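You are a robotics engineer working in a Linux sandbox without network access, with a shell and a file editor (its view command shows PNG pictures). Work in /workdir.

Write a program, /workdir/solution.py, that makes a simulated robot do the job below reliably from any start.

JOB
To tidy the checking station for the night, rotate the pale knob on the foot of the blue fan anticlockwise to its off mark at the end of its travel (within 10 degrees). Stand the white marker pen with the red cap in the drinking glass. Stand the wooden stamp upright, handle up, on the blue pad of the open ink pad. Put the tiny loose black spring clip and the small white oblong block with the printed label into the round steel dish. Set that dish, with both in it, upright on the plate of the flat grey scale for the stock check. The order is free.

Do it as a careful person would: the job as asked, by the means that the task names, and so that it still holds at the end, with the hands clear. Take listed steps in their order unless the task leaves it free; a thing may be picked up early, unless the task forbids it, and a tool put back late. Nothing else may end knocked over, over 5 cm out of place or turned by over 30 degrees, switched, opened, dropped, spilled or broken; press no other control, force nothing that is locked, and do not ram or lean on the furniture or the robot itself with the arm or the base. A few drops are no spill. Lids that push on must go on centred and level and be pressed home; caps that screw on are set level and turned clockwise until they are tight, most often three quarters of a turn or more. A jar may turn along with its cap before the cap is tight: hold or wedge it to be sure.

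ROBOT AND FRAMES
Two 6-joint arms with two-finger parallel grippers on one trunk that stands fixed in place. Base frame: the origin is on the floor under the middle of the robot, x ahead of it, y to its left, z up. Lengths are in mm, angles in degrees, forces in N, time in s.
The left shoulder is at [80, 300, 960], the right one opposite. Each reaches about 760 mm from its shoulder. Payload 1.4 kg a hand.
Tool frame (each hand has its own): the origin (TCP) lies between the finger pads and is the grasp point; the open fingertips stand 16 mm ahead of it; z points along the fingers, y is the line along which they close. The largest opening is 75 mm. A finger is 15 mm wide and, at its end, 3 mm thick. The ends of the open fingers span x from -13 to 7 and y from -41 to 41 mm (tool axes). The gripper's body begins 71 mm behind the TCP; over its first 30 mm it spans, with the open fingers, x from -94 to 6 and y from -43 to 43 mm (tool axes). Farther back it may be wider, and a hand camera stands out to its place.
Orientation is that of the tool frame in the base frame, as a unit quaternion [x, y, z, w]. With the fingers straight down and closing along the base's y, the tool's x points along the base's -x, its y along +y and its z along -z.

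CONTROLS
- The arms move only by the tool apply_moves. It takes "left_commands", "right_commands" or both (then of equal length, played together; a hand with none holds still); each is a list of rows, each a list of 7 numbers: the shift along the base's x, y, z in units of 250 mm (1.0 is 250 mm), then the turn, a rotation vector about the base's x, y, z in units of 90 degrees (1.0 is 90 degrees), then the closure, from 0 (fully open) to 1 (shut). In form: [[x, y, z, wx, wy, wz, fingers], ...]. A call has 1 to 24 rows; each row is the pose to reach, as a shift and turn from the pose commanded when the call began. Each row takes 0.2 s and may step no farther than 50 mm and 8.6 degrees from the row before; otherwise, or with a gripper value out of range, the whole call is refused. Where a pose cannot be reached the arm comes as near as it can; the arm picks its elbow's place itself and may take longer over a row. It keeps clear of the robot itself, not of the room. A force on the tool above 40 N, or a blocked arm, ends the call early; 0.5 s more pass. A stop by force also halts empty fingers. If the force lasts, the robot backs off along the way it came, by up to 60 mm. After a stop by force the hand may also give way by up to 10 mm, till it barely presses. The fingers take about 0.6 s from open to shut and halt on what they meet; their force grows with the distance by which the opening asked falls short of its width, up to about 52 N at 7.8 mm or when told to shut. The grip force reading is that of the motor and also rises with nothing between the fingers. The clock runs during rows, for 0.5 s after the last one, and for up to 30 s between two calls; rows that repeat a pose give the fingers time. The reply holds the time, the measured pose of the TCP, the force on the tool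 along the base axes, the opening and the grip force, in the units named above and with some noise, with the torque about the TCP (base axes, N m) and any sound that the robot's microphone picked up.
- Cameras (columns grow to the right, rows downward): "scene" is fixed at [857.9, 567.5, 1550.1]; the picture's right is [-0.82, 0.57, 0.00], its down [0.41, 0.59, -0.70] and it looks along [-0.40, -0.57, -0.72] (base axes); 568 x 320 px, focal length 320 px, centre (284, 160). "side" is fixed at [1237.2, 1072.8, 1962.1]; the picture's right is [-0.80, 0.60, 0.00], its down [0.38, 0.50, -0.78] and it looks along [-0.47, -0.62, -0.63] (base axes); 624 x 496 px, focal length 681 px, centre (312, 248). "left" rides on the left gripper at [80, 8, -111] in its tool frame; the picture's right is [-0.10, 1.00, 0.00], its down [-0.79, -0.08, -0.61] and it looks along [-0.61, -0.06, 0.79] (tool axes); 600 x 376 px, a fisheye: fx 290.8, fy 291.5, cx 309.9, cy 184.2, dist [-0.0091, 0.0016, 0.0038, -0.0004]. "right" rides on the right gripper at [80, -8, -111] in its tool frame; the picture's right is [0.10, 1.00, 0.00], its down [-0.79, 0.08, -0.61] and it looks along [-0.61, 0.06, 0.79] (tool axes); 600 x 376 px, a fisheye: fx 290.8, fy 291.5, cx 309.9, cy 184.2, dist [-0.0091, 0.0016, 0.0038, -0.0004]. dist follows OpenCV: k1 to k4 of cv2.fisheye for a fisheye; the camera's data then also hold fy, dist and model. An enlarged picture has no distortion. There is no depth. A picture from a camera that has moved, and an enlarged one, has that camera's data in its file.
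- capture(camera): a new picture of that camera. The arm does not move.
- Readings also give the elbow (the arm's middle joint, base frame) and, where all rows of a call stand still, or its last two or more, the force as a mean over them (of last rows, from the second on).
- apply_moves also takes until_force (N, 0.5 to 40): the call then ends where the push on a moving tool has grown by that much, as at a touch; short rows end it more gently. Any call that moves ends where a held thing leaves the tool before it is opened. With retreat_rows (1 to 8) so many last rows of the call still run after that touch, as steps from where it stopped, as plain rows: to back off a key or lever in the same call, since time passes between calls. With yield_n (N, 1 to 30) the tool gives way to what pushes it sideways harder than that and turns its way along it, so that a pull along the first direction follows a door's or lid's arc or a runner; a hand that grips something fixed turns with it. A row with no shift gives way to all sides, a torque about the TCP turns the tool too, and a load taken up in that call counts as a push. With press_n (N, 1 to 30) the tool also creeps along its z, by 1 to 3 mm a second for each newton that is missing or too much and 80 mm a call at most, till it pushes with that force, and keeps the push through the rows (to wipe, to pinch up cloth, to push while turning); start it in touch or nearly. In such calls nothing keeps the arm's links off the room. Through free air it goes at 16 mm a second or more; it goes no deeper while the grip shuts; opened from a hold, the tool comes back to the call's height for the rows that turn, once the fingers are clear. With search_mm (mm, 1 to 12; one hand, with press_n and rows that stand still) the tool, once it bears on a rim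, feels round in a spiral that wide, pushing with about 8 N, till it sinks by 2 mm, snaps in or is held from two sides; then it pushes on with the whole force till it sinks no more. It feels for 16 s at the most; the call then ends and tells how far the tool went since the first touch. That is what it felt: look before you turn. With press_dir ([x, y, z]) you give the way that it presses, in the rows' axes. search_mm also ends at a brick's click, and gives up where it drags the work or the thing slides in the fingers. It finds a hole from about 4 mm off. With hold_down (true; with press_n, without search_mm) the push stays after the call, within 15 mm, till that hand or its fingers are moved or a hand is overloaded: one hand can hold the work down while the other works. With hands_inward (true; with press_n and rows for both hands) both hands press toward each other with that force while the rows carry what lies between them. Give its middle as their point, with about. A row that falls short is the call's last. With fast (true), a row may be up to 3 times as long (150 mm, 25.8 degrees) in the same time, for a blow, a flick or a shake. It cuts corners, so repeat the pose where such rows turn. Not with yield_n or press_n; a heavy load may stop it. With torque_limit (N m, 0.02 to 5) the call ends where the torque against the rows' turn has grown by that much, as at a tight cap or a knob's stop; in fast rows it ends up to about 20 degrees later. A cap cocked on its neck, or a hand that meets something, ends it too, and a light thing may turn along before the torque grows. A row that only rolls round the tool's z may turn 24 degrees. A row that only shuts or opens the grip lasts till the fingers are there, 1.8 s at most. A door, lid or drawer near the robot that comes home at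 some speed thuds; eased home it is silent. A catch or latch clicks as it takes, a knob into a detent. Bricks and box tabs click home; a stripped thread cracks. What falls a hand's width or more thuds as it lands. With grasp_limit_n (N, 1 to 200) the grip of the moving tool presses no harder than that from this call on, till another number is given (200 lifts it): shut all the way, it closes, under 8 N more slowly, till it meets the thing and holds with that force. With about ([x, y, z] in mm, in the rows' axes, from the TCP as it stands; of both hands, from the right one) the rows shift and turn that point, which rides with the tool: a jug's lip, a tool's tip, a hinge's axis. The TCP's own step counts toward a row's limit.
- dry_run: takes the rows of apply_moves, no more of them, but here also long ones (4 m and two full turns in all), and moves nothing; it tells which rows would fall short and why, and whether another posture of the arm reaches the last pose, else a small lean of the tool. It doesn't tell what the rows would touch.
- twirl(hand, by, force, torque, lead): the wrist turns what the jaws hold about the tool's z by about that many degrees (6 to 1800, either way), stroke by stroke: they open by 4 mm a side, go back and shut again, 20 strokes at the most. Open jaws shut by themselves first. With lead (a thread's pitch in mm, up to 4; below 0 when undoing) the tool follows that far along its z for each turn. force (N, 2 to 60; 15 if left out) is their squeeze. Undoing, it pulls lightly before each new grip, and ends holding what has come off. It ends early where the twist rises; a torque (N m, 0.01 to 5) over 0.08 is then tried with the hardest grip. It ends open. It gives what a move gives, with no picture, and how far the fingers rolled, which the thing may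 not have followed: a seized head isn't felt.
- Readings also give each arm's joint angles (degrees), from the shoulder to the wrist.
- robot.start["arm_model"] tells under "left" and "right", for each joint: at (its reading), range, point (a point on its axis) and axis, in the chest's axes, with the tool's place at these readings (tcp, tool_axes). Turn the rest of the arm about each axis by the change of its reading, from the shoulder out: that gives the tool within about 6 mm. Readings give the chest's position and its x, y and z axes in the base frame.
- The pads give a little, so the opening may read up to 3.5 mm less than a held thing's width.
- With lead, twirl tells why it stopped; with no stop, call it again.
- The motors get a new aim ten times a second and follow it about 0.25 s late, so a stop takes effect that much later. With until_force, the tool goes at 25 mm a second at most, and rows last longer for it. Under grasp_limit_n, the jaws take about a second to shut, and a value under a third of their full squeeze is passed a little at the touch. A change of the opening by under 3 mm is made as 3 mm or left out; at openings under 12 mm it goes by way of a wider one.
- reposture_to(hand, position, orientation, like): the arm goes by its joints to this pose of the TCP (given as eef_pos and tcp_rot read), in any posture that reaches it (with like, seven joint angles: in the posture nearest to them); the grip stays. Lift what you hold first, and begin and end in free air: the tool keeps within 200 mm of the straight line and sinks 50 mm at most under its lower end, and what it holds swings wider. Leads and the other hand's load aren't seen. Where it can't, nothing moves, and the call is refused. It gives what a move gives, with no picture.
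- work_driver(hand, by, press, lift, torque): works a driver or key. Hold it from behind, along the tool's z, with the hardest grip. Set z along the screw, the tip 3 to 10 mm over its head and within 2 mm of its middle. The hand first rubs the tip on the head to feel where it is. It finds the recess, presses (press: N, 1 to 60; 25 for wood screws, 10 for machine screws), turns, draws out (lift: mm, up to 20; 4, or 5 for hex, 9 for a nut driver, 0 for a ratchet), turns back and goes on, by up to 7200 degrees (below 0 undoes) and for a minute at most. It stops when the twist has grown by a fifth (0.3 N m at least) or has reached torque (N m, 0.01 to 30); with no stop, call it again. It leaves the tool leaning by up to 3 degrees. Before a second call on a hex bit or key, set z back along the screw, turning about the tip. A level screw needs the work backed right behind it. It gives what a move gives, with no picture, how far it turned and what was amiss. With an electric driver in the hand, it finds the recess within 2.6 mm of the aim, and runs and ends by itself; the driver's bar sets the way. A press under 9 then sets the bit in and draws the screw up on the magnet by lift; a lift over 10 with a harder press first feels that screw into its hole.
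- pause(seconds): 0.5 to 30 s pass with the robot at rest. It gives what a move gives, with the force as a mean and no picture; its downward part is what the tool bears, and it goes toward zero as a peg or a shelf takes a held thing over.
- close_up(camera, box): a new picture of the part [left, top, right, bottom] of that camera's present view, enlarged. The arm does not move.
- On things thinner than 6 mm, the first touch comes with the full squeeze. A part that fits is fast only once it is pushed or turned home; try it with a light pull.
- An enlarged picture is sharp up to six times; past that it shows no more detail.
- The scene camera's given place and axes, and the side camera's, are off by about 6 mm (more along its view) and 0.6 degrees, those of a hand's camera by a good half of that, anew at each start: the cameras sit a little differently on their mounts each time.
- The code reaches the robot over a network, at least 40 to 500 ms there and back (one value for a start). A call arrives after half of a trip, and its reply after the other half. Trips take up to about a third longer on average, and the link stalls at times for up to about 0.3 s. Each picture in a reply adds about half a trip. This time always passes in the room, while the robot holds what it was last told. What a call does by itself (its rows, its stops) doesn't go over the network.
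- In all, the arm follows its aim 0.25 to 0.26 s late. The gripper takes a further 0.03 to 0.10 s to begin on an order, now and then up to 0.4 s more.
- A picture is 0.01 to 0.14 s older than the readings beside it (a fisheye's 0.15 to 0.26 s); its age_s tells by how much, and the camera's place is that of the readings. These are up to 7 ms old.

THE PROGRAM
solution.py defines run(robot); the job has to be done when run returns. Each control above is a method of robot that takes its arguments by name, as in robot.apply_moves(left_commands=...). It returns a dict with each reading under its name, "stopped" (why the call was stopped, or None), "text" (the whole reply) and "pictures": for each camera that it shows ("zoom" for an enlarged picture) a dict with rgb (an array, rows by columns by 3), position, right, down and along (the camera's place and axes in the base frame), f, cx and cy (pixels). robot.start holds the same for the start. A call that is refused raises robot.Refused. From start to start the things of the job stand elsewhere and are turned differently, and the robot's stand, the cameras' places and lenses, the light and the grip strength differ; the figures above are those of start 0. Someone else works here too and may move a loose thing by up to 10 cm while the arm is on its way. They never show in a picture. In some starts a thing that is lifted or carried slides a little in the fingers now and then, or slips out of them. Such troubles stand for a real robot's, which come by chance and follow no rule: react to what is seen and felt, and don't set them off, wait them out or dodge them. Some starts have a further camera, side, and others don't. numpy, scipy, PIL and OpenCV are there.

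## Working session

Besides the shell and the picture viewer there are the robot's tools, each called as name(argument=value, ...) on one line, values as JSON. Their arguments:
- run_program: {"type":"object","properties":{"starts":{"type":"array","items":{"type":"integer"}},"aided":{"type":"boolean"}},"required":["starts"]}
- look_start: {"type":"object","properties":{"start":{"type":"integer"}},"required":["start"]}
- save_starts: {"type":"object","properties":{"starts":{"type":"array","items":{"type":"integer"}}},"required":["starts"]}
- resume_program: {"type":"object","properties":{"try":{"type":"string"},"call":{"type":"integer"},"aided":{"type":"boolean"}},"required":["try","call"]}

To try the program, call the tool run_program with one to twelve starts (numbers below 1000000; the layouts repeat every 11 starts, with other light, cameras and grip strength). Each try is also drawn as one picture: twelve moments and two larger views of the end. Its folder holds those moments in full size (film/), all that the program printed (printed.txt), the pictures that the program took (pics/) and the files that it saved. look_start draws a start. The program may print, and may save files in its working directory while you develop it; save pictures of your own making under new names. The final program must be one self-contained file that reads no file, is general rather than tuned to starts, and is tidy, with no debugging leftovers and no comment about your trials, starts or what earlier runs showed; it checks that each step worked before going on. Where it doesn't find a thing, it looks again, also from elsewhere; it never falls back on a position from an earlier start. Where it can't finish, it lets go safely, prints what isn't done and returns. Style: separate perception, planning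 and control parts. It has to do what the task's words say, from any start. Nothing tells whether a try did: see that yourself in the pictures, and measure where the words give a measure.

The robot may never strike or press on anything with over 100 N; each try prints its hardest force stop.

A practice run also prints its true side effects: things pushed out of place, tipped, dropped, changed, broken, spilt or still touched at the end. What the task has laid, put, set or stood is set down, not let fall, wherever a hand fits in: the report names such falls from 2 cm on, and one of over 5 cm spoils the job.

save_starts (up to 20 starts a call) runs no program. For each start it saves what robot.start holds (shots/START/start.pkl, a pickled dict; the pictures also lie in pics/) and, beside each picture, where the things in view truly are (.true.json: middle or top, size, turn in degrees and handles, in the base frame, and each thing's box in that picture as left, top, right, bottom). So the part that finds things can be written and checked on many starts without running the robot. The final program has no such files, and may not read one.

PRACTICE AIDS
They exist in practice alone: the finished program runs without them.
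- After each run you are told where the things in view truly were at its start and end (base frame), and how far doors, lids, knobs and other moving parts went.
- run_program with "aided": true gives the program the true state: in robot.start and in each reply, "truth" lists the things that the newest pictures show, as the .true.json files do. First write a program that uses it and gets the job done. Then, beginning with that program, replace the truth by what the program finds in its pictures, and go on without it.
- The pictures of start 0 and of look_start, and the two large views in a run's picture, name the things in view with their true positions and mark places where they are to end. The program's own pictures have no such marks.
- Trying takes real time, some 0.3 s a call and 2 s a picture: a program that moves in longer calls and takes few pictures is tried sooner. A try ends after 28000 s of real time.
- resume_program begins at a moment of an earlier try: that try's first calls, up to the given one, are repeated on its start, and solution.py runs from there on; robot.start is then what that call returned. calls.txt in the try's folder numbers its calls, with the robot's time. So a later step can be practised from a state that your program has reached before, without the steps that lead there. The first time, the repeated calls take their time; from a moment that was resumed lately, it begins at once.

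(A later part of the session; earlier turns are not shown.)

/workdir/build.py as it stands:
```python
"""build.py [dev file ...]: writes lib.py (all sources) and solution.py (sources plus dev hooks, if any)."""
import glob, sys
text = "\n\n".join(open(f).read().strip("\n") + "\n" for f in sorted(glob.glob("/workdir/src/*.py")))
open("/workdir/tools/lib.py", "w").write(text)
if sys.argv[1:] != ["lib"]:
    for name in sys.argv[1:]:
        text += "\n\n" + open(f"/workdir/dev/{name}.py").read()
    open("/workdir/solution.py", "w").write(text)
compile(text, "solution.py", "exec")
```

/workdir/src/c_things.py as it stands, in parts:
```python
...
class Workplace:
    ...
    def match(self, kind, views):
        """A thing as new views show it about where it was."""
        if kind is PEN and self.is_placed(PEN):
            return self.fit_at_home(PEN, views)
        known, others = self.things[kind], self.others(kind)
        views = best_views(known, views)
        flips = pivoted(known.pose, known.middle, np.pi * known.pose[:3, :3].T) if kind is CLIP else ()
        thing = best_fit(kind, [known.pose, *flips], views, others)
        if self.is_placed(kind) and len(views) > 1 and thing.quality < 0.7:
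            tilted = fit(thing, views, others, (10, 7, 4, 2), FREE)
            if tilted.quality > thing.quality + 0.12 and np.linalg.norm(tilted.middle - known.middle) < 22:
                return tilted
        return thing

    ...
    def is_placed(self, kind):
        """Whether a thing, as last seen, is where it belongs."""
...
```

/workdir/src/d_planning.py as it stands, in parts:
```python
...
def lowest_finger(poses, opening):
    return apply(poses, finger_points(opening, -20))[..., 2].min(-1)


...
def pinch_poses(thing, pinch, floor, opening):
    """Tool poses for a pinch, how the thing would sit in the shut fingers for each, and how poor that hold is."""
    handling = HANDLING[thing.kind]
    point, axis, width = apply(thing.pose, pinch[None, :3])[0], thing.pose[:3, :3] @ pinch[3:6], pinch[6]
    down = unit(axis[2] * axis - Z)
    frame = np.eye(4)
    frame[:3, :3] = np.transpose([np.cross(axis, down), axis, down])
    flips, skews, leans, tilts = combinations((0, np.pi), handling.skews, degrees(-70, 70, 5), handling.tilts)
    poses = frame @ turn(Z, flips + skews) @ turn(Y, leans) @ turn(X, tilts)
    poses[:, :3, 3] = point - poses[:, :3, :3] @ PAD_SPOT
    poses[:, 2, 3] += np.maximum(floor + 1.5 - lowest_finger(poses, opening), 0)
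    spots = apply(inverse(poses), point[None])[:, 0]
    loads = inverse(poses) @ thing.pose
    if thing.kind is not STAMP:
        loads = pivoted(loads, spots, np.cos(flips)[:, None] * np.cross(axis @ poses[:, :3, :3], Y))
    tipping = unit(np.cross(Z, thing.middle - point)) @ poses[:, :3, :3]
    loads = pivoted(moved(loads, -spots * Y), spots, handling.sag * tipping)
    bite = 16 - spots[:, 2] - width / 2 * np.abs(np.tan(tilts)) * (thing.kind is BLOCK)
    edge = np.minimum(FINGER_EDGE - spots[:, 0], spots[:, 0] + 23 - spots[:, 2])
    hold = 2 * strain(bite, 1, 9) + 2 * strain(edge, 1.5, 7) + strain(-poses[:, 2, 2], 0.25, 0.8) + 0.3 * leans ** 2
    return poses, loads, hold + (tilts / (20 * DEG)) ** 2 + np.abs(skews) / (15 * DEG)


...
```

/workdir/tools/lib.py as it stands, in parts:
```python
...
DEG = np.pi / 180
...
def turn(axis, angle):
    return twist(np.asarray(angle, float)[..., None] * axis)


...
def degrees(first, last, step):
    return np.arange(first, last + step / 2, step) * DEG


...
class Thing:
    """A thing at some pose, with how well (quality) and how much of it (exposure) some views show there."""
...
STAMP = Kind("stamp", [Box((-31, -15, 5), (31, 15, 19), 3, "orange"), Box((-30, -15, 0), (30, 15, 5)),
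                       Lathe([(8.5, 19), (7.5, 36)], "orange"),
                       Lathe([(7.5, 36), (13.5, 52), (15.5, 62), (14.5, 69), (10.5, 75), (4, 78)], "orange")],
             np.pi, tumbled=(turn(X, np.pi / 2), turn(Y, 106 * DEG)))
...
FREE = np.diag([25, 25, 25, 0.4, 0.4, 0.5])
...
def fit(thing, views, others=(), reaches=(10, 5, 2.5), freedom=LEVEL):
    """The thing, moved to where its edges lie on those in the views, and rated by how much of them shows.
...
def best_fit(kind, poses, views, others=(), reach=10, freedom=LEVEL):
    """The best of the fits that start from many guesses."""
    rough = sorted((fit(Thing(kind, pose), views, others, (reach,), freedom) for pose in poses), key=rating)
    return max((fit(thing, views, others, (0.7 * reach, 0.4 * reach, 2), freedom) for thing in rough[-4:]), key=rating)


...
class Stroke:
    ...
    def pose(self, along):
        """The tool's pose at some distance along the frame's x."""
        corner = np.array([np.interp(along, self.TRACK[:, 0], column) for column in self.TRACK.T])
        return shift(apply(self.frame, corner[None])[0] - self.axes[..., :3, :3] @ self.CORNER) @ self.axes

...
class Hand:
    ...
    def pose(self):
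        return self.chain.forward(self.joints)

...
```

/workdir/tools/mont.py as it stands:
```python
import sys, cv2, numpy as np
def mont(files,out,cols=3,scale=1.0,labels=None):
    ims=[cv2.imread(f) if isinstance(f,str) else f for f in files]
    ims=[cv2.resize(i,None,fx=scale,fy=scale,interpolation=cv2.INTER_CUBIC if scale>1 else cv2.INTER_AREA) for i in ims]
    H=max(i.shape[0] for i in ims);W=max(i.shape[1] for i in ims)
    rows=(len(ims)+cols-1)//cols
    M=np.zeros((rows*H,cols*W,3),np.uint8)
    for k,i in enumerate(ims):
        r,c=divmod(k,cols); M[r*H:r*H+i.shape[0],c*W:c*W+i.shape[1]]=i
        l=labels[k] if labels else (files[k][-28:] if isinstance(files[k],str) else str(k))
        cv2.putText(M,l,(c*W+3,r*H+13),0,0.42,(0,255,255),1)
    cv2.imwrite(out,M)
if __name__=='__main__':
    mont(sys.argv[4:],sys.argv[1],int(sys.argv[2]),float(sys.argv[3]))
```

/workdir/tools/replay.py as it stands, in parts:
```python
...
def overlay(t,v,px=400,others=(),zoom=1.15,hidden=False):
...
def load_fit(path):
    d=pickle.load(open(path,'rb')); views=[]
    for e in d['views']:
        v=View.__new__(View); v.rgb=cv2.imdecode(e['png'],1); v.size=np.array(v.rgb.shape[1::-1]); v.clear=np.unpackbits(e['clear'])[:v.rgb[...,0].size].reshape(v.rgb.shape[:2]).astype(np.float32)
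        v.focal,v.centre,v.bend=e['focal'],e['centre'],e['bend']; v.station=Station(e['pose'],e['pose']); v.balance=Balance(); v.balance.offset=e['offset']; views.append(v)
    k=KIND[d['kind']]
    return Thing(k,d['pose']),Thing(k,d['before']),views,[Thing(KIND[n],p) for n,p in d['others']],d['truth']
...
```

```bash
cd /workdir; cat src/e_control.py; cat tools/replay.py
```

```text
# ======================================================================================================
# Control
# ======================================================================================================

class Hand:
    """Moves one soft arm through true joint angles, making up for its errors, its friction and its load."""

    FRICTION = np.radians([0.2, 0.15, 0.09, 0.2, 0.28, 0.28])
    GEAR_LOSS = np.radians([0.058, 0.058, 0.058, 0.14, 0.14, 0.14])
    STIFFNESS = np.array([80.0, 80.0, 80.0, 10.0, 10.0, 10.0])
    JOINT_STEP = np.radians([7, 7, 8, 8, 8, 9])

    def __init__(self, robot, side):
        self.robot, self.side = robot, side
        self.nominal = Chain(robot.start["arm_model"][side], np.array(robot.start["chest position"]))
        self.drift, self.read_joints = np.zeros(6), None
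        self.take(robot.start)
        self.lens = inverse(self.read_pose) @ camera_pose(robot.start["pictures"][side])
        self.errors = ArmErrors(self.nominal, self.lens)
        self.chain = self.errors.chain
        self.body = Body(self.chain, self.lens)
        self.command = self.read_pose
        self.closure = 0.0
        self.force = np.zeros(3)
        self.grasp = None
        self.way_out = None
        self.stopped = False

    def take(self, reply):
        """Notes the readings in a reply."""
        self.read_pose = shift(reply[self.side + "_eef_pos"])
        self.read_pose[:3, :3] = Rotation.from_quat(reply[self.side + "_tcp_rot"]).as_matrix()
        joints = self.nominal.solve(self.read_pose)[0]
        if self.read_joints is not None:
            self.drift = np.clip(self.drift + (joints - self.read_joints) / (0.15 * DEG), -1, 1)
        self.read_joints = joints
        self.opening = reply[self.side + "_width"]

    @property
    def joints(self):
        return self.read_joints + self.errors.deviation(self.read_joints, self.drift)

    @property
    def pose(self):
        return self.chain.forward(self.joints)

    @property
    def load(self):
        return self.grasp.load if self.grasp else None

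    def solve(self, poses):
        """True joint angles for tool poses, and the room to the limits, which hold for the angles as read."""
        joints, room = self.chain.solve(poses)
        read = joints - self.errors.deviation(self.chain.SQUARE, 0.0)
        limits = self.chain.limits
        to_limits = np.minimum(read - limits[:, 0], limits[:, 1] - read).min(-1)
        return joints, np.minimum(np.minimum(room + 2 * DEG, to_limits), (read[..., 2] - 24 * DEG) / 2)

    def leads(self, joints):
        """How much farther the joints have to be aimed: to bear the load, and to overcome friction."""
        point = apply(self.chain.forward(joints), (self.load.middle if self.load else PAD_SPOT)[None])[..., 0, :]
        work, weight = self.force @ self.chain.jacobian(joints, point)[..., :3, :] / 1000, self.nominal.weight(joints)
        return (work - 0.015 * weight) / self.STIFFNESS, self.FRICTION + self.GEAR_LOSS * np.abs(work - weight)

    def send(self, aims, closures=None, **options):
        """Plays rows that aim the motors at the given joint angles."""
        lowest, highest = self.chain.limits.T
        poses = self.nominal.forward(np.clip(aims, lowest + 0.5 * DEG, highest - 0.5 * DEG))
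        closures = np.full(len(poses), self.closure) if closures is None else closures
        rows, last = [], self.command
        for pose, closure in zip(poses, closures):
            size = max(np.linalg.norm(pose[:3, 3] - last[:3, 3]) / 48,
                       np.linalg.norm(rotation_between(last, pose)) / (8.3 * DEG))
            rows.extend((step, closure) for step in between(last, pose, np.linspace(0, 1, int(size) + 2)[1:]))
            last = pose
        for first in range(0, len(rows), 24):
            part = rows[first:first + 24]
            commands = [[*map(float, (pose[:3, 3] - self.command[:3, 3]) / 250),
                         *map(float, rotation_between(self.command, pose) / (np.pi / 2)), float(closure)]
                        for pose, closure in part]
            reply = self.robot.apply_moves(**{self.side + "_commands": commands}, **options)
            self.take(reply)
            self.command, self.closure = part[-1]
            if reply["stopped"]:
                self.command, self.stopped = self.read_pose, True
                raise Trouble(f"the {self.side} arm was stopped ({reply['stopped']})")

    def paced(self, path, speed):
        """The rows of a way through joint angles that starts and ends gently and keeps under a speed (mm a row)."""
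        poses = self.chain.forward(path)
        lengths = np.max([np.linalg.norm(np.diff(poses[:, :3, 3], axis=0), axis=-1) / speed,
                          np.linalg.norm(rotation_between(poses[:-1], poses[1:]), axis=-1) / (min(speed / 4, 8) * DEG),
                          np.abs(np.diff(path, axis=0) / self.JOINT_STEP).max(-1)], 0)
        marks = np.r_[0, np.cumsum(lengths + 1e-9)]
        count = int(marks[-1]) + 4
        pace = np.minimum(np.minimum(np.arange(1, count + 1) / 2, np.arange(count, 0, -1) / 5), 1)
        along = np.cumsum(pace) / pace.sum() * marks[-1]
        return np.transpose([np.interp(along, marks, column) for column in path.T])

    def follow(self, path, speed=40.0, opening=None, rest=1):
        """Goes through a row of true joint angles, from where the arm is; the fingers move on the way."""
        rows = self.paced(np.vstack([self.joints, path]), speed)
        drift, drifts = self.drift, []
        for step in np.diff(np.vstack([self.joints, rows]), axis=0):
            drift = np.clip(drift + step / (0.1 * DEG), -1, 1)
            drifts.append(drift)
        load, friction = self.leads(rows)
        aims = rows - self.errors.deviation(rows, np.array(drifts)) + load + friction * drifts
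        if opening is not None:
            self.closure = 1 - opening / FULL_OPENING
        self.send(np.vstack([aims] + [aims[-1]] * rest))
        self.drift = drift

    def line(self, target, speed=20.0, **options):
        """Goes straight to a tool pose."""
        joints, room = self.solve(between(self.pose, target, np.linspace(0, 1, 13)[1:]))
        if room.min() < -3 * DEG:
            raise Trouble(f"the {self.side} arm cannot reach that far")
        self.follow(joints, speed, **options)

    def creep(self, target, ways):
        """Takes a short step to a tool pose, with each joint kept leaning on its friction in a given way."""
        goal = self.solve(target)[0]
        load, friction = self.leads(goal)
        self.send(np.tile(goal - self.errors.deviation(goal, ways) + load + friction * ways, (2, 1)))

    def settle(self, target, tolerance=1.4, tries=4):
        """Nudges the tool toward a place that friction has left it short of. Returns the distance that remains."""
        for _ in range(tries):
            short = (target - self.pose)[:3, 3]
            if np.linalg.norm(short) < tolerance:
                break
            self.send(np.tile(self.nominal.solve(moved(self.command, np.clip(0.9 * short, -3, 3)))[0], (2, 1)))
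        return np.linalg.norm((target - self.pose)[:3, 3])

    def lower(self, target, deepest):
        """Goes down toward a pose and past it, until the tool or its load rests. Returns the height left over it."""
        height = self.pose[2, 3] - target[2, 3]
        while height > -deepest:
            height = max(height - 20, 8) if height > 9 else height - 6
            aim, before = moved(target, height * Z), self.pose[2, 3]
            if height < 0:
                self.force = np.zeros(3)
            self.line(aim, 8)
            lag = self.pose[2, 3] - aim[2, 3]
            if lag > 12 or (lag > 6 and before - self.pose[2, 3] < 1.5):
                break
            if height == 8 and lag < 5:
                self.settle(aim, 2, 3)
        return self.pose[2, 3] - target[2, 3]

    def relax(self):
        """Stops pushing, where the arm is."""
        self.force = np.zeros(3)
        self.send(np.tile(self.read_joints, (2, 1)))

    def wait(self):
        self.take(self.robot.pause(seconds=0.5))

    def resume(self):
        """After a stop, gives the motors a known aim again: where the arm is."""
        if self.stopped:
            reply = self.robot.pause(seconds=0.5)
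            self.take(reply)
            self.command, self.stopped = self.read_pose, False
            self.take(self.robot.reposture_to(hand=self.side, position=reply[self.side + "_eef_pos"],
                                              orientation=reply[self.side + "_tcp_rot"],
                                              like=reply[self.side + "_joint angles"]))

    def fingers(self, opening, force=None, steps=1):
        """Opens or shuts the fingers with the arm at rest."""
        closure = 1 - opening / FULL_OPENING
        closures = np.r_[np.linspace(1 - self.opening / FULL_OPENING, closure, steps + 1)[1:], closure]
        options = {"grasp_limit_n": force} if force else {}
        self.send(np.tile(self.nominal.solve(self.command)[0], (len(closures), 1)), closures.clip(0, 1), **options)

    def holds(self, width):
        """Whether the shut fingers have something of about a width between them."""
        return max(width - 7, 0.9) < self.opening < width + 6


class Cameras:
    """Takes pictures, with the robot's own body masked out of them."""

    def __init__(self, robot, hands):
        self.robot, self.hands = robot, hands
        self.balances = {side: Balance() for side in (None, *SIDES)}
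        read = camera_pose(robot.start["pictures"]["scene"])
        self.overview = self.view(robot.start["pictures"]["scene"], Station(read, read.copy()))

    def view(self, picture, station):
        view = View(picture, station, self.balances[station.side])
        for hand in self.hands.values():
            own = view.station.side == hand.side
            tool = view.station.pose @ inverse(hand.errors.mount()) if own else hand.pose
            hulls = [apply(tool, np.vstack(pair))
                     for slices in gripper_slices(hand.opening) for pair in zip(slices, slices[1:])]
            view.hide_hulls(hulls, (1.5 if hand.errors.sightings else 5) if own else 8)
            if not own:
                view.hide_balls(*hand.body.bulk(hand.joints))
        return view

    def from_hand(self, hand):
        """A new picture from a hand's camera, once the arm has come to rest."""
        for _ in range(3):
            picture = self.robot.capture(camera=hand.side)["pictures"][hand.side]
            if np.linalg.norm(picture["position"] - (hand.read_pose @ hand.lens)[:3, 3]) < 1.8:
                break
            hand.wait()
        station = Station(camera_pose(picture), None, hand.side, hand.read_joints, hand.drift)
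        station.pose = hand.errors.camera(station)[0]
        return self.view(picture, station)

    def enlarged(self, view, points):
        """A new, enlarged picture of the part of a view that holds some points, in a list; empty if no part does."""
        pixels = view.project(points)
        low, high = np.clip([pixels.min(0), pixels.max(0)], 0, view.size).round().astype(int)
        if np.min(high - low) < 16:
            return []
        reply = self.robot.close_up(camera=view.station.side or "scene", box=[*map(int, low), *map(int, high)])
        return [self.view(reply["pictures"]["zoom"], view.station)]


def push_round(hand, stroke):
    """Creeps along a stroke's track until that ends or the fingers are held up, and draws back.

    The aim is trimmed on the way to the knob. A soft arm sinks where it is held up, so it is aimed higher by its lag
    until the knob's top is under the fingers.
    """
    first, last = Stroke.TRACK[[0, -1], 0]
    ways = np.sign(hand.solve(stroke.pose(Stroke.RIM))[0] - hand.solve(stroke.standby)[0])
    trim, lift = np.zeros(3), 0.0
    for along in np.r_[np.linspace(first, Stroke.RIM, 15)[1:], np.linspace(Stroke.RIM, last, 17)[1:]]:
        hand.creep(moved(stroke.pose(along), trim + lift * Z), ways)
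        miss = stroke.miss(hand.pose, along)
        lag = -miss @ stroke.frame[:3, 0]
        if along <= Stroke.RIM:
            trim -= 0.6 * miss
        elif lag > 8:
            break
        else:
            lift = np.clip(1.5 * lag, 0, 3.5) * (along - lag < -10)
    hand.line(stroke.standby, 8)
import sys,pickle,time; sys.path.insert(0,'/workdir/tools')
from lib import *
from mont import mont
np.set_printoptions(precision=2,suppress=True,linewidth=170)
def load(path):
    """hands, cameras, list of views of a recorded run (masks made as in the run)"""
    start,calls=pickle.load(open(path+'/log.pkl','rb'))
    class R: pass
    r=R(); r.start=start
    hands={s:Hand(r,s) for s in SIDES}; cams=Cameras(r,hands); views=[]; last={}
    for name,k,rep in calls:
        if name in('apply_moves','pause'):
            for s in SIDES:
                if s+'_commands' in k: hands[s].take(rep)
        elif name=='capture':
            r.capture=lambda camera: rep
            c=k['camera']
            if c=='scene': v=cams.overview=cams.view(rep['pictures']['scene'],cams.overview.station)
            else: v=cams.from_hand(hands[c])
            last[c]=v; v.kind='full'; views.append(v)
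        elif name=='close_up':
            c=k['camera']; v=cams.view(rep['pictures']['zoom'],last.get(c,cams.overview).station); v.kind='zoom'; views.append(v)
    return start,hands,cams,views
def truth_of(start):
    return {t['name']+(' top' if 'top' in t else ''):t for t in start['truth']}
def bgr(v): return np.ascontiguousarray(v.rgb[...,::-1])
def landmark_errors(views,T):
    """offset of a few coloured landmarks from the truth, median over views"""
    out={}
    marks={'pad':(T['ink pad top']['top'],75,lambda r,g,b:b>1.45*r),
           'block':(np.add(T['LED driver']['centre'],[0,0,4]),60,lambda r,g,b:(b>105)&(b>.75*r)),
           'tare':(T['check scale tare button']['centre'],28,lambda r,g,b:g<75)}
    if 'count key' in T: marks['key']=(np.add(T['count key']['centre'],[0,0,1]),32,lambda r,g,b:b>125)
    for n,(c,h,f) in marks.items():
        c=np.array(c,float); g=np.arange(-h,h+.1,.5); P=c+g[:,None,None]*X+g[None,:,None]*Y; res=[]
        for v in views:
            px=v.project(P)
            if sample(v.clear,px).min()<.9 or unit(v.place-c)[2]<.55: continue
            m=f(*cv2.split(sample(v.rgb,px).astype(float))).astype(np.uint8)
            m=cv2.morphologyEx(m,cv2.MORPH_CLOSE,square(9))
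            k,lab,st,cen=cv2.connectedComponentsWithStats(m)
            if k<2: continue
            i=1+st[1:,4].argmax(); (u,w),_,_=cv2.minAreaRect(np.argwhere(lab==i).astype(np.float32)); res.append((u*.5-h,w*.5-h))
        if res: out[n]=(len(res),np.median(res,0).round(1))
    return out

def calibrated(path):
    """survey views of a recorded run, calibrated; cached"""
    import os
    if os.path.exists(path+'/cal.pkl'):
        out=pickle.load(open(path+'/cal.pkl','rb'))
        for b in {v.balance for v in out[2]}: b.learn([v for v in out[2] if v.balance is b])
        return out
    start,hands,cams,views=load(path)
    for s,h in hands.items(): h.errors.sightings=find_fingertips([v for v in views if v.station.side==s and v.kind=='full'],h.lens,75)
    use=[v for v in views if v.station.side or v.kind=='zoom']
    C=Calibration({s:h.errors for s,h in hands.items()}); C.add(use,[40,12,4])
    for s,b in cams.balances.items(): b.learn([v for v in use if v.station.side==s])
    out=(start,{s:h.errors for s,h in hands.items()},use,[C.support(s) for s in C.stations])
    pickle.dump(out,open(path+'/cal.pkl','wb')); return out
def crop(v,c,half,px=400):
    c=np.array(c,float); ray=unit(c-v.place); r=unit(np.cross(ray,Z)); d=np.cross(ray,r)
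    g=np.linspace(-half,half,px); P=c+g[None,:,None]*r+g[:,None,None]*d
    im=cv2.remap(bgr(v),v.project(P).astype(np.float32),None,cv2.INTER_CUBIC)
    def pr(Q):
        q=Q-v.place; q=q*(np.linalg.norm(c-v.place)/(q@ray))[...,None]+v.place-c
        return np.stack([q@r,q@d],-1)/half*(px-1)/2+(px-1)/2
    return im,pr
def dots(im,pr,P,col=(0,255,0),r=12):
    for p in pr(np.array(P,float).reshape(-1,3)): cv2.circle(im,tuple(np.round(np.clip(p,-999,9999)*16).astype(int)),r,col,-1,cv2.LINE_AA,4)
def overlay(t,v,px=400,others=(),zoom=1.15,hidden=False):
    im,pr=crop(v,t.middle,t.kind.radius*zoom+5,px)
    P,N,off,ev,share,pixel=sightlines(t,v,others,2.0)
    if hidden:
        for p in t.kind.parts:
            if not p.colour: dots(im,pr,apply(t.pose,p.vertices),(255,200,0),9)
    if len(P):
        good=ev[:,np.abs(off)<1.2+pixel/2].max(1)>.5
        dots(im,pr,P[good]); dots(im,pr,P[~good],(0,0,255))
    return im

def ortho(views,pose,z,half,px=400,n=3):
    """best views laid flat in a thing's frame (x down, y right), with a 10 mm dot grid"""
    g=np.linspace(-half,half,px); P=apply(pose,(g[:,None,None]*X+g[None,:,None]*Y+z*Z).reshape(-1,3)).reshape(px,px,3)
    c=P[px//2,px//2]; vs=sorted(views,key=lambda v:-sample(v.clear,v.project(P[::20,::20])).mean()**3*v.focal[0]/np.linalg.norm(c-v.place))[:n]
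    im=np.mean([cv2.remap(bgr(v),v.project(P).astype(np.float32),None,cv2.INTER_CUBIC) for v in vs],0).astype(np.uint8)
    for a in range(-int(half//10)*10,int(half),10):
        for b in range(-int(half//10)*10,int(half),10):
            cv2.circle(im,(int((b+half)/2/half*(px-1)*16),int((a+half)/2/half*(px-1)*16)),10,(0,0,255) if a%50==0 or b%50==0 else (0,255,255),-1,cv2.LINE_AA,4)
    return im
NAMES={'scale':'check scale','dish':'steel parts dish','ink pad':'ink pad top','glass':'tumbler','block':'LED driver','pen':'marker pen','stamp':'rubber stamp','clip':'spare clip','fan':'desk fan speed dial'}
def compare(found,T):
    """misses against the truth after the best common shift and turn"""
    A,B,N=[],[],[]
    for t in found:
        if t.kind.name in NAMES:
            e=T[NAMES[t.kind.name]]; B.append(e.get('centre',e.get('top'))[:2]); N.append(t)
            A.append((t.pose@KNOB_SEAT)[:2,3] if t.kind is FAN else t.place[:2])
    A,B=np.array(A),np.array(B); M=cv2.estimateAffinePartial2D(A,B,ransacReprojThreshold=4)[0]
    ang=np.arctan2(M[1,0],M[0,0]); R=turn(Z,ang)[:2,:2]; d=A@R.T-B; d-=np.median(d,0); out=[]
    for t,m in zip(N,d):
        e=T[NAMES[t.kind.name]]; y=np.degrees(yaw_of(t.pose)+ang)
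        if t.kind is PAD: u=np.subtract(T['ink pad']['centre'],e['top']); y=wrap(y-np.degrees(np.arctan2(u[1],u[0])),360)
        elif t.kind is FAN: y-=125
        elif t.kind in (PEN,BLOCK,STAMP): y=wrap(y-e['yaw'],180)
        out.append(f"{t.kind.name} {m[0]:.1f},{m[1]:.1f}"+(f" {y:.0f}d" if t.kind.period else '')+f" q{t.quality:.2f}")
    return '; '.join(out)
KIND={k.name:k for k in (FAN,SCALE,DISH,PAD,COUNTER,GLASS,BLOCK,PEN,STAMP,CLIP)}
def world(n):
    """hands, things and clutter of a recorded survey"""
    import os
    if not os.path.exists(f'/tmp/world{n}.pkl'):
        start,errors,use,sup=calibrated(f'runs/007_start{n}')
        found=[Thing(KIND[k],p) for k,p in pickle.load(open(f'/tmp/found{n}.pkl','rb')) if k!='clip']
        found.append(Plans(use,(300,-540),(820,560)).find(CLIP,found))
        pickle.dump((start,{s:e.values for s,e in errors.items()},[(t.kind.name,t.pose) for t in found],Clutter(use,found)),open(f'/tmp/world{n}.pkl','wb'))
    start,vals,found,cl=pickle.load(open(f'/tmp/world{n}.pkl','rb'))
    class R: pass
    r=R(); r.start=start; hands={s:Hand(r,s) for s in SIDES}
    for s in SIDES: hands[s].errors.change(vals[s]-hands[s].errors.values)
    return hands,{KIND[k]:Thing(KIND[k],p) for k,p in found},cl
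def describe(hand,pose):
    j,room=hand.solve(pose); z=pose[:3,2]
    return f"p{np.degrees(np.arccos(-z[2])):.0f} j5 {np.degrees(j[4])-90:.0f} j6 {np.degrees(j[5]):.0f} r{np.degrees(room):.0f}"
KIND['knob']=KNOB
def load_fit(path):
    d=pickle.load(open(path,'rb')); views=[]
    for e in d['views']:
        v=View.__new__(View); v.rgb=cv2.imdecode(e['png'],1); v.size=np.array(v.rgb.shape[1::-1]); v.clear=np.unpackbits(e['clear'])[:v.rgb[...,0].size].reshape(v.rgb.shape[:2]).astype(np.float32)
        v.focal,v.centre,v.bend=e['focal'],e['centre'],e['bend']; v.station=Station(e['pose'],e['pose']); v.balance=Balance(); v.balance.offset=e['offset']; views.append(v)
    k=KIND[d['kind']]
    return Thing(k,d['pose']),Thing(k,d['before']),views,[Thing(KIND[n],p) for n,p in d['others']],d['truth']
def run_world(path):
    start,vals,found,away=pickle.load(open(path,'rb'))
    class R: pass
    r=R(); r.start=start; hands={s:Hand(r,s) for s in SIDES}
    for s in SIDES: hands[s].errors.change(vals[s]-hands[s].errors.values)
    cl=Clutter.__new__(Clutter); cl.grid=Grid(np.array([200.0, -700.0]), np.array([920.0, 760.0]), 4.0); cl.away=away
    return hands,{KIND[k]:Thing(KIND[k],p) for k,p in found},cl
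def why(hand,poses,opening,T,cl,load=None,floor=None):
    """gaps to each thing along poses"""
    j,room=hand.solve(poses); out=[f"room {np.degrees(room.min()):.0f}"]
    class No:
        def distance(self,p): return np.full(p.shape[:-1],200.)
    for name,ob in [(t.kind.name,Obstacles([t],No())) for t in T.values() if not load or t.kind is not load.kind]+[('clutter',Obstacles([],cl)),('bench',Obstacles([],No()))]:
        b,f=ob.gaps(hand,j,opening,load,floor)
        if b.min()<25 or f.min()<10: out.append(f"{name} {b.min():.0f}/{f.min():.1f}")
    return '; '.join(out)

def replay_run(path, upto=10**9):
    """yields (call number, hands, cameras, view) for each picture of a traced run; the last capture at a pose only"""
    import glob, json, os
    w=sorted(glob.glob(path+'/world_*.pkl'))
    start=pickle.load(open(path+'/start.pkl','rb')) if os.path.exists(path+'/start.pkl') else pickle.load(open(w[0],'rb'))[0]
    def pic(f):
        d=json.load(open(f)); d['rgb']=cv2.imread(f[:-4]+'png')[...,::-1]; return d
    for c in start['pictures']: start['pictures'][c]=pic(f'{path}/pics/000_{c}.json')
    class R: pass
    r=R(); r.start=start; hands={s:Hand(r,s) for s in SIDES}; cams=Cameras(r,hands)
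    files=[f for f in sorted(glob.glob(path+'/pics/*.json'),key=lambda f:int(os.path.basename(f).split('_')[0])) if '/000_' not in f]
    calls=[l.split()[-1] for l in open(path+'/calls.txt') if l.split()[-1] in ('apply_moves','pause','capture','close_up','reposture_to')]
    sends={d['n']:d for d in pickle.load(open(path+'/sends.pkl','rb'))}; last=None
    for n,name in enumerate(calls,1):
        if n>upto: break
        if n in sends:
            d=sends[n]; h=hands[d['side']]; h.drift=np.clip(h.drift+(d['after']-h.read_joints)/(0.15*DEG),-1,1); h.read_joints=d['after']; h.read_pose=h.nominal.forward(d['after'])
        if name=='capture':
            f=files.pop(0); s=f[:-5].split('_')[-1]
            if calls[n:n+2]==['pause','capture']: continue
            h=hands[s]; p=pic(f); st=Station(camera_pose(p),None,s,h.read_joints,h.drift); st.pose=h.errors.camera(st)[0]; last=st
            yield n,hands,cams,cams.view(p,st)
        elif name=='close_up':
            p=pic(files.pop(0)); st=cams.overview.station if p['position'][2]>1400 else last
            v=cams.view(p,st); v.zoom=True; yield n,hands,cams,v
def support(C,station):
    count=0
    for views,rays in C.ties.items():
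        if station in (views[0].station,views[1].station):
            here,there=(C.bench_spots(v.station,r)[0] for v,r in zip(views,rays)); count+=np.sum(np.linalg.norm(here-there,axis=-1)<1.0)
    return count
def replay_survey(gen):
    views=[]
    for n,hands,cams,v in gen:
        views.append(v)
        if len(views)==18: break
    for s,h in hands.items(): h.errors.sightings=find_fingertips([v for v in views if v.station.side==s],h.lens,75)
    C=Calibration({s:h.errors for s,h in hands.items()}); C.add(views,(40,12,4))
    for s,b in cams.balances.items(): b.learn([v for v in views if v.station.side==s])
    return hands,cams,C,views
```

```bash
cd /workdir; export OMP_NUM_THREADS=1; cat runs/021_start155/log.txt | cut -c1-210 | sed -n 1,200p | grep -v calib | sed -n 18,110p; cat /tmp/v1.py; cat dev/slip.py
```

```text
[49 113s] line [520.1 233.9 825. ] miss [-0.8 -0.3  0.7] 
[49 113s] settle [-0.8 -0.3  0.7] 
[50 115s] fingers asked 0 got 30.3 force 31.2 
[51 117s] line [520.1 233.9 855. ] miss [-0.   0.3  0.2] 
[51 117s] settle [-0.   0.3  0.2] 
[54 117s] fit_load stamp [522.9 235.5 831.8] yaw 94 tilt 5 q0.82 e0.0 v2 moved [1.  0.4 2. ] 5.7d true [530. 242. 831.] in tool [-0.8 -0.7 -2. ] [ 2.  -4.8 -2.5] 
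[54 117s] choose_release 0.0 l [470. 106. 838.] p5 j5 -5 j6 77 r20 
[54 117s] plan_route 1 legs to l [470. 106. 863.] p5 j5 -5 j6 77 r17 
[55 122s] SLIP at [485.6 145.2 797.5]
[56 123s] fingers asked 45 got 45.2 force 0.0 
[58 127s] fingers asked 0 got 0.0 force 39.6 
[58 127s]   TROUBLE in deliver test slip
[58 127s] attempt ==== stamp False cpu 19.7
[60 129s]   REPLY reposture_to None []
[60 129s] plan_transfer stamp 0.0 of 0.0 l [485. 140. 825.] p0 j5 -1 j6 58 r19 cpu 6.7
[60 129s] plan_transfer stamp 0.2 of 0.2 r [483. 140. 822.] p40 j5 17 j6 22 r14 
[60 129s] plan_route 1 legs to l [465. 104. 916.] p10 j5 3 j6 22 r17 
[63 141s] match ink pad [510.2 107.4 767. ] yaw -1 tilt 0 q0.79 e0.7 v1 moved [ 1.2 -2.4  0. ] 2.3d true [481. 113. 774.] 
[63 141s] plan_route 1 legs to l [472. 134. 901.] p10 j5 3 j6 21 r20 
[66 144s] match stamp [487.  142.  801.5] yaw 92 tilt 0 q0.00 e0.8 v1 moved [0. 0. 0.] 0.0d true [423. 118. 783.] 
[66 144s] plan_route 1 legs to l [477. 155. 901.] p10 j5 -9 j6 -59 r21 
[69 149s] match stamp [487.  142.  801.5] yaw 92 tilt 0 q0.00 e1.7 v2 moved [0. 0. 0.] 0.0d true [423. 118. 783.] 
[70 149s] search_near True stamp [411.4 113.2 783.6] yaw 8 tilt 106 q0.65 e1.8 v3 true [423. 118. 783.] cpu 9.2
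[70 149s] plan_route 1 legs to l [404. 110. 884.] p0 j5 -1 j6 -54 r25 
[73 162s] match stamp [414.1 113.4 783.6] yaw 8 tilt 106 q0.68 e1.0 v1 moved [2.7 0.1 0. ] 0.0d true [423. 118. 783.] 
[73 162s] plan_route 1 legs to l [418. 108. 884.] p0 j5 -1 j6 55 r23 
[76 168s] match stamp [413.5 113.4 783.6] yaw 9 tilt 106 q0.68 e1.9 v2 moved [2.1 0.2 0. ] 0.7d true [423. 118. 783.] 
[76 168s] plan_transfer stamp 0.2 of 2.1 l [390. 109. 782.] p46 j5 39 j6 42 r48 
[76 168s] plan_transfer stamp 1.5 of 3.3 r [390. 110. 783.] p53 j5 49 j6 47 r22 
[76 168s] plan_route 1 legs to l [364.  99. 835.] p46 j5 41 j6 47 r46 
[79 176s] aim stamp [410.5 115.4 783.6] yaw 17 tilt 106 q0.49 e1.1 v1 moved [-3.  2.  0.] 8.4d true [423. 118. 783.]
[79 176s]   TROUBLE in pick_up the stamp is no longer where it was
[79 176s] attempt ==== stamp False cpu 27.5
[80 179s] line [363.2  99.5 835.7] miss [-0.7  0.1 -0.2] 
[80 179s] plan_transfer stamp 0.2 of 2.1 l [390. 109. 782.] p46 j5 39 j6 42 r48 
[80 179s] plan_transfer stamp 1.5 of 3.3 r [390. 110. 783.] p53 j5 49 j6 47 r22 
[80 179s] plan_route 1 legs to l [467. 117. 916.] p10 j5 -1 j6 1 r18 
[83 186s] match ink pad [509.5 108.8 767. ] yaw 1 tilt 0 q0.82 e0.7 v1 moved [-0.7  1.4  0. ] 1.8d true [481. 113. 774.] 
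[83 186s] plan_route 1 legs to l [412. 105. 884.] p0 j5 -1 j6 1 r20 
[86 190s] match stamp [413.9 113.7 783.6] yaw 9 tilt 106 q0.71 e1.0 v1 moved [0.3 0.3 0. ] 0.0d true [423. 118. 783.] 
[86 190s] plan_route 1 legs to l [409.  87. 871.] p0 j5 -1 j6 87 r27 
[89 195s] match stamp [413.9 113.4 783.6] yaw 9 tilt 106 q0.69 e1.9 v2 moved [ 0.4 -0.   0. ] 0.4d true [423. 118. 783.] 
[89 195s] plan_transfer stamp 0.2 of 2.1 l [391. 109. 782.] p46 j5 39 j6 43 r48 
[89 195s] plan_transfer stamp 1.5 of 2.8 r [390. 110. 783.] p53 j5 49 j6 47 r22 
[89 195s] plan_route 1 legs to l [365.  99. 835.] p46 j5 41 j6 48 r46 
[92 204s] aim stamp [410.8 115.3 783.6] yaw 18 tilt 106 q0.49 e1.1 v1 moved [-3.1  2.   0. ] 8.2d true [423. 118. 783.]
[92 204s]   TROUBLE in pick_up the stamp is no longer where it was
[92 204s] attempt ==== stamp False cpu 12.6
[93 207s] line [364.3  99.1 835.1] miss [-0.4 -0.2 -0.6] 
[93 207s] plan_transfer stamp 0.2 of 2.1 l [391. 109. 782.] p46 j5 39 j6 43 r48 
[93 207s] plan_transfer stamp 1.5 of 2.8 r [390. 110. 783.] p53 j5 49 j6 47 r22 
[93 207s] plan_route 1 legs to l [466. 103. 916.] p10 j5 3 j6 22 r17 
[96 214s] match ink pad [509.4 108.8 767. ] yaw 1 tilt 0 q0.82 e0.7 v1 moved [-0.1 -0.   0. ] 0.0d true [481. 113. 774.] 
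[96 214s] plan_route 1 legs to l [416. 105. 884.] p0 j5 -1 j6 19 r20 
[99 218s] match stamp [413.5 113.2 783.6] yaw 9 tilt 106 q0.68 e1.0 v1 moved [-0.4 -0.1  0. ] 0.5d true [423. 118. 783.] 
[99 218s] plan_route 1 legs to l [405. 132. 882.] p10 j5 -9 j6 -89 r31 
[102 223s] match stamp [414.3 113.  783.6] yaw 8 tilt 106 q0.64 e1.9 v2 moved [ 0.4 -0.4  0. ] 1.2d true [423. 118. 783.] 
[102 223s] plan_transfer stamp 0.2 of 2.1 l [391. 109. 782.] p46 j5 39 j6 41 r48 
[102 223s] plan_transfer stamp 1.5 of 2.8 r [391. 110. 783.] p53 j5 50 j6 48 r21 
[102 223s] plan_route 1 legs to l [365.  99. 835.] p46 j5 40 j6 46 r47 
[105 233s] aim stamp [411.5 109.4 783.6] yaw 2 tilt 106 q0.51 e1.0 v1 moved [-2.8 -3.5  0. ] 6.4d true [423. 118. 783.]
[106 237s] line [377.4 104.3 803.2] miss [-0.2  0.4 -0. ] 
[106 237s] settle [-0.2  0.4 -0. ] 
[108 237s] aim stamp [411.  108.7 783.6] yaw -0 tilt 106 q0.43 e1.1 v1 moved [-0.5 -0.7  0. ] 2.3d true [423. 118. 783.]
[108 237s]   TROUBLE in pick_up the stamp is no longer where it was
[108 237s] attempt ==== stamp False cpu 12.7
[109 240s] line [364.8  99.7 834.3] miss [-0.  -1.6  1.6] 
[109 240s] plan_transfer stamp 0.2 of 2.1 l [388. 108. 782.] p46 j5 36 j6 34 r47 
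[109 240s] plan_transfer stamp 1.5 of 2.7 r [388. 109. 783.] p53 j5 51 j6 59 r16 
[109 240s] plan_route 1 legs to l [466. 103. 916.] p10 j5 3 j6 22 r17 
[112 247s] match ink pad [509.3 108.4 767. ] yaw 1 tilt 0 q0.83 e0.7 v1 moved [-0.1 -0.4  0. ] 0.0d true [481. 113. 774.] 
[112 247s] plan_route 1 legs to l [413. 101. 884.] p0 j5 -1 j6 19 r20 
[115 250s] match stamp [414.  112.9 783.6] yaw 8 tilt 106 q0.65 e1.0 v1 moved [2.5 3.5 0. ] 6.4d true [423. 118. 783.] 
[115 250s] plan_route 1 legs to l [403. 128. 882.] p10 j5 -9 j6 -89 r31 
[118 256s] match stamp [414.  112.8 783.6] yaw 8 tilt 106 q0.63 e1.9 v2 moved [2.5 3.4 0. ] 6.1d true [423. 118. 783.] 
[118 256s] plan_transfer stamp 0.2 of 2.1 l [391. 109. 782.] p46 j5 39 j6 41 r48 
[118 256s] plan_transfer stamp 1.5 of 2.8 r [390. 110. 783.] p53 j5 50 j6 49 r21 
[118 256s] plan_route 1 legs to l [364.  99. 835.] p46 j5 40 j6 46 r47 
[121 267s] aim stamp [411.4 109.5 783.6] yaw 2 tilt 106 q0.51 e1.0 v1 moved [-2.5 -3.3  0. ] 5.9d true [423. 118. 783.]
[122 270s] line [377.3 104.3 803.2] miss [-0.6  0.9 -0.4] 
[122 270s] settle [-0.6  0.9 -0.4] 
[124 270s] aim stamp [411.3 108.6 783.6] yaw -0 tilt 106 q0.43 e1.1 v1 moved [-0.1 -0.9  0. ] 2.6d true [423. 118. 783.]
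[124 270s]   TROUBLE in pick_up the stamp is no longer where it was
[124 270s] attempt ==== stamp False cpu 13.1
[125 274s] line [364.5  98.9 835.5] miss [-0.5  0.5  0.2] 
[125 274s] plan_transfer stamp 0.2 of 2.1 l [388. 108. 782.] p46 j5 36 j6 34 r47 
[125 274s] plan_transfer stamp 1.5 of 2.7 r [388. 109. 783.] p53 j5 51 j6 58 r16 
[125 274s] plan_route 1 legs to l [465. 103. 916.] p10 j5 3 j6 22 r17 
[128 281s] match ink pad [509.4 108.4 767. ] yaw 1 tilt 0 q0.82 e0.7 v1 moved [0.1 0.  0. ] 0.1d true [481. 113. 774.] 
[128 281s] plan_route 1 legs to l [413. 101. 884.] p0 j5 -1 j6 19 r20 
[131 285s] match stamp [413.9 112.8 783.6] yaw 9 tilt 106 q0.65 e1.0 v1 moved [2.5 3.3 0. ] 6.4d true [423. 118. 783.] 
[131 285s] plan_route 1 legs to l [403. 128. 882.] p10 j5 -9 j6 -89 r31 
[134 290s] match stamp [414.3 113.  783.6] yaw 9 tilt 106 q0.62 e1.9 v2 moved [2.8 3.6 0. ] 6.5d true [423. 118. 783.] 
import sys,pickle,cv2,numpy as np
d=pickle.load(open(sys.argv[1],'rb'))
ims=[cv2.imdecode(v['png'],-1)[...,::-1] for v in d['views']]
ims=[cv2.resize(i,(int(i.shape[1]*300/i.shape[0]),300)) for i in ims]
W=1400;rows=[];cur=[];w=0
for i in ims:
    if w+i.shape[1]>W: rows.append(cur);cur=[];w=0
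    cur.append(i);w+=i.shape[1]
rows.append(cur)
out=np.vstack([np.pad(np.hstack(r),((0,0),(0,W-sum(i.shape[1] for i in r)),(0,0))) for r in rows])
cv2.imwrite('v/v1.png',out)
START = int(os.getcwd().rsplit("start", 1)[1])
VICTIM = (STAMP, PEN, DISH, BLOCK, CLIP)[START % 5]
SLIP = {"done": False}
_follow = Hand.follow
def follow(h, path, *a, **k):
    if h.load and h.load.kind is VICTIM and not SLIP["done"] and inspect.currentframe().f_back.f_code.co_name == "travel":
        SLIP["done"] = True
        share = (0.15, 0.5, 0.8)[START % 3]
        _follow(h, path[:max(int(len(path) * share), 2)], *a, **k)
        log("SLIP at", (h.pose @ h.load.pose)[:3, 3])
        h.fingers(h.grasp.width + 14); h.wait(); h.fingers(0.0)
        h.command, h.stopped = h.read_pose, True
        raise Trouble("test slip")
    return _follow(h, path, *a, **k)
Hand.follow = follow
for step in list(STEPS):
    if step is not VICTIM and not (step is DISH and VICTIM is BLOCK) and not (step is CLIP and VICTIM is DISH): del STEPS[step]
if DISH not in STEPS or CLIP not in STEPS: clip_goes_first = lambda *a: False
STATE["cap"] = 900
```

```bash
cd /workdir; export OMP_NUM_THREADS=1; ls runs/021_start155/*.jpg | head -30; python tools/mont.py v/m.png 4 0.9 runs/021_start155/fit_076_match_stamp_0.jpg runs/021_start155/fit_076_match_stamp_1.jpg runs/021_start155/fit_079_aim_stamp_0.jpg runs/021_start155/fit_108_aim_stamp_0.jpg
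```

```text
runs/021_start155/fit_035_match_inkpad_0.jpg
runs/021_start155/fit_038_match_stamp_0.jpg
runs/021_start155/fit_041_match_stamp_0.jpg
runs/021_start155/fit_041_match_stamp_1.jpg
runs/021_start155/fit_044_aim_stamp_0.jpg
runs/021_start155/fit_048_aim_stamp_0.jpg
runs/021_start155/fit_054_load_stamp_0.jpg
runs/021_start155/fit_054_load_stamp_1.jpg
runs/021_start155/fit_063_match_inkpad_0.jpg
runs/021_start155/fit_066_match_stamp_0.jpg
runs/021_start155/fit_069_match_stamp_0.jpg
runs/021_start155/fit_069_match_stamp_1.jpg
runs/021_start155/fit_070_search_stamp_0.jpg
runs/021_start155/fit_070_search_stamp_1.jpg
runs/021_start155/fit_070_search_stamp_2.jpg
runs/021_start155/fit_073_match_stamp_0.jpg
runs/021_start155/fit_076_match_stamp_0.jpg
runs/021_start155/fit_076_match_stamp_1.jpg
runs/021_start155/fit_079_aim_stamp_0.jpg
runs/021_start155/fit_083_match_inkpad_0.jpg
runs/021_start155/fit_086_match_stamp_0.jpg
runs/021_start155/fit_089_match_stamp_0.jpg
runs/021_start155/fit_089_match_stamp_1.jpg
runs/021_start155/fit_092_aim_stamp_0.jpg
runs/021_start155/fit_096_match_inkpad_0.jpg
runs/021_start155/fit_099_match_stamp_0.jpg
runs/021_start155/fit_102_match_stamp_0.jpg
runs/021_start155/fit_102_match_stamp_1.jpg
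runs/021_start155/fit_105_aim_stamp_0.jpg
runs/021_start155/fit_108_aim_stamp_0.jpg
```

View /workdir/v/m.png

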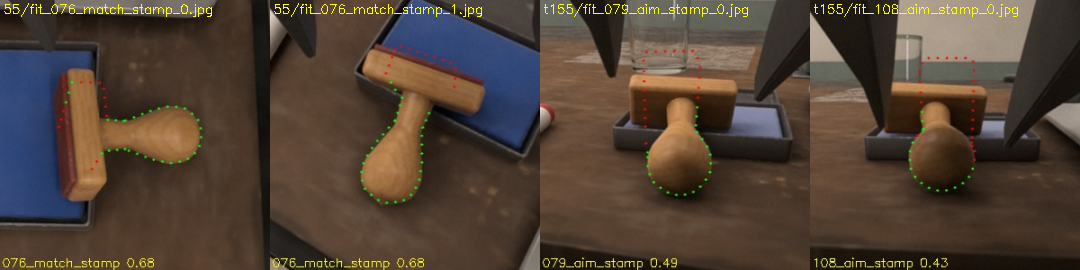

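```bash
cd /workdir; export OMP_NUM_THREADS=1; cp -r src /tmp/src_020; cat > /tmp/t1.py <<'E'
import sys; sys.path.insert(0,'/workdir/tools')
from replay import *
ims=[]
for f in ('076','089','102'):
    t,b,views,others,truth=load_fit(f'runs/021_start155/fit_{f}_match_stamp.pkl')
    for sp in (0,90):
        r=fit(Thing(STAMP,t.pose@turn(Z,sp*DEG)),views,others,(10,7,4,2),FREE)
        print(f,sp,r.quality,r.middle,np.degrees(r.tilt))
    r=best_fit(STAMP,t.pose@turn(Z,degrees(0,90,90)),views,others,10,FREE); print('best',r.quality,r.middle,np.degrees(r.tilt))
    ims+=[overlay(r,v,250,others) for v in views]
    if f=='076':
        t2,b2,v2,o2,_=load_fit('runs/021_start155/fit_079_aim_stamp.pkl'); a=fit(r,v2,o2); print('aim',a.quality,a.middle)
cv2.imwrite('v/m.png',np.hstack(ims))
E
python /tmp/t1.py
```

```text
076 0 0.6774253827178375 [411.9  113.07 782.98] 114.713188675173
076 90 0.7564002088479505 [413.07 113.14 781.46] 107.56062932891591
best 0.7537992015379763 [413.02 113.14 781.5 ] 107.47708318986764
aim 0.7014117590883737 [416.16 113.49 781.5 ]
089 0 0.8623812567032904 [413.51 113.17 782.15] 114.69561753698137
089 90 0.8667581088589568 [413.66 113.08 782.19] 112.8638991787764
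best 0.8725303313560873 [413.68 113.11 782.18] 112.99496097181768
102 0 0.6270012180877582 [412.3  113.27 785.8 ] 117.10659740775097
102 90 0.7410155325194014 [413.54 112.23 781.33] 107.37092570538157
best 0.7422969157665111 [413.57 112.22 781.28] 107.33749987755235
```

View /workdir/v/m.png

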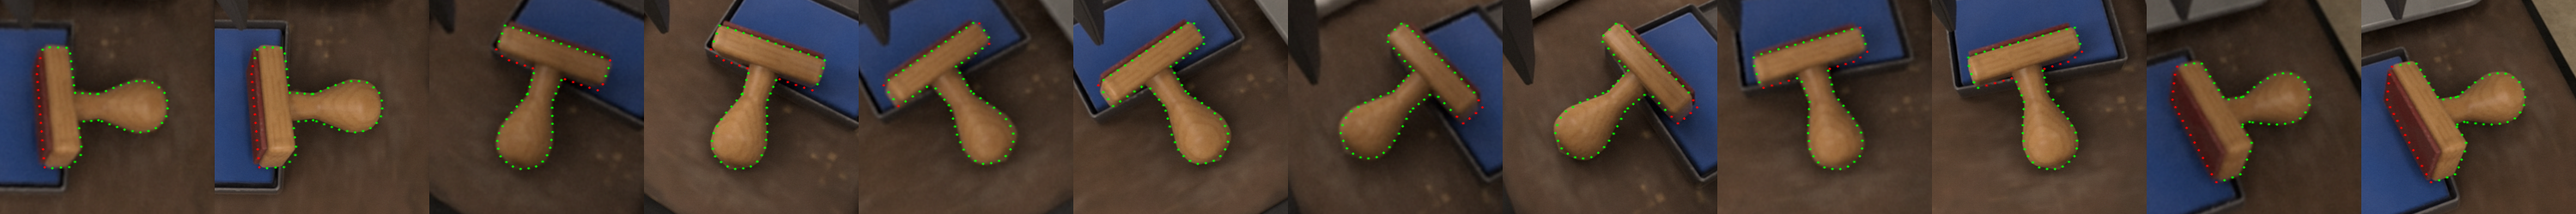

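```bash
cd /workdir; export OMP_NUM_THREADS=1; python - <<'E'
import re
p='src/c_things.py'; s=open(p).read()
old='''        if self.is_placed(kind) and len(views) > 1 and thing.quality < 0.7:
'''
new='''        if kind is STAMP and len(views) > 1 and thing.tilt > 45 * DEG:
            return best_fit(kind, thing.pose @ turn(Z, degrees(0, 90, 90)), views, others, freedom=FREE)
        if self.is_placed(kind) and len(views) > 1 and thing.quality < 0.7:
'''
assert old in s; open(p,'w').write(s.replace(old,new))
p='src/d_planning.py'; s=open(p).read()
old='''    poses[:, 2, 3] += np.maximum(floor + 1.5 - lowest_finger(poses, opening), 0)
'''
new='''    poses[:, 2, 3] += np.maximum(min(floor + 1.5, point[2] - 4.5) - lowest_finger(poses, opening), 0)
'''
assert old in s; open(p,'w').write(s.replace(old,new))
E
python build.py lib; timeout 500 python /tmp/c1.py $(ls runs/021_start149/world_*.pkl | tail -1) $(ls runs/021_start154/world_*.pkl | tail -1); grep -n "def finger_points" -A12 src/a_geometry.py; grep -n "FINGER_EDGE" src/*.py
```

```text
runs/021_start149/world_095.pkl {'scale': (array([ 423., -207.,  760.]), -1), 'dish': (array([ 361., -420.,  760.]), 0), 'counter': (array([ 660., -172.,  760.]), -2), 'glass': (array([614., 111., 760.]), 0), 'block': (array([ 510., -379.,  760.]), 85), 'clip': (array([ 574., -165.,  763.]), -69)}
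left 0
right 504
  2.3 p7 j5 -2 j6 80 r14 [ 0.11  0.04 -0.99] room 12; scale 43/6.1; clip 43/9.1 | rel 0.2
  2.4 p7 j5 -2 j6 80 r14 [ 0.11  0.04 -0.99] room 14; scale 43/6.1; clip 43/9.1 | rel 0.2
  2.5 p6 j5 4 j6 82 r9 [ 0.08 -0.06 -0.99] room 6; scale 43/6.4 | rel 0.2
  2.5 p3 j5 -1 j6 80 r8 [ 0.05  0.02 -1.  ] room 5; scale 43/6.6; clip 43/10.0 | rel 0.3
runs/021_start154/world_105.pkl {'scale': (array([492.,  -6., 760.]), -1), 'dish': (array([ 441., -232.,  760.]), 0), 'counter': (array([727.,  29., 760.]), 3), 'glass': (array([592., 278., 760.]), 0), 'block': (array([ 601., -188.,  760.]), 89), 'clip': (array([648.,  40., 763.]), -38)}
left 48
  3.4 p40 j5 -12 j6 -14 r8 [ 0.49 -0.42 -0.77] room 8; scale 34/6.4; ink pad 25/12.0 | rel 0.8
  3.5 p40 j5 -12 j6 -14 r8 [ 0.49 -0.42 -0.77] room 8; scale 34/6.4; ink pad 25/12.0; clip 34/9.8 | rel 0.8
  3.8 p41 j5 -2 j6 -0 r12 [ 0.59 -0.29 -0.76] room 12; scale 22/8.7; ink pad 21/12.0; clip 32/8.5 | rel 0.8
  4.1 p41 j5 -2 j6 -0 r12 [ 0.59 -0.29 -0.76] room 12; scale 22/7.8; ink pad 21/12.0; clip 32/8.3 | rel 0.8
right 0
218:def finger_points(opening, reach=-75):
219-    """Points along the edges and faces of both fingers, back to the depth reach."""
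220-    points = []
221-    for slices in gripper_slices(opening)[:2]:
222-        slices = np.concatenate([slices, (slices[:-1] + slices[1:])[:5] / 2])
223-        for corners in slices[slices[:, 0, 2] >= reach]:
224-            for share in np.linspace(0, 1, 2 + int((corners[2, 0] - corners[0, 0]) / 25)):
225-                points.extend(corners[:2] + share * (corners[2:] - corners[:2]))
226-    return np.array(points)
227-
228-
229-class Body:
230-    """An arm's bulk, as balls on its links."""
src/a_geometry.py:207:FINGER_EDGE = 6.0
src/a_geometry.py:212:    fingers = [np.array([box_corners((back, side * opening / 2, z), (FINGER_EDGE, side * (opening / 2 + thick), z))[::2]
src/d_planning.py:171:    edge = np.minimum(FINGER_EDGE - spots[:, 0], spots[:, 0] + 23 - spots[:, 2])
```

```bash
cd /workdir; python build.py trace slip
```

```text
(no output)
```

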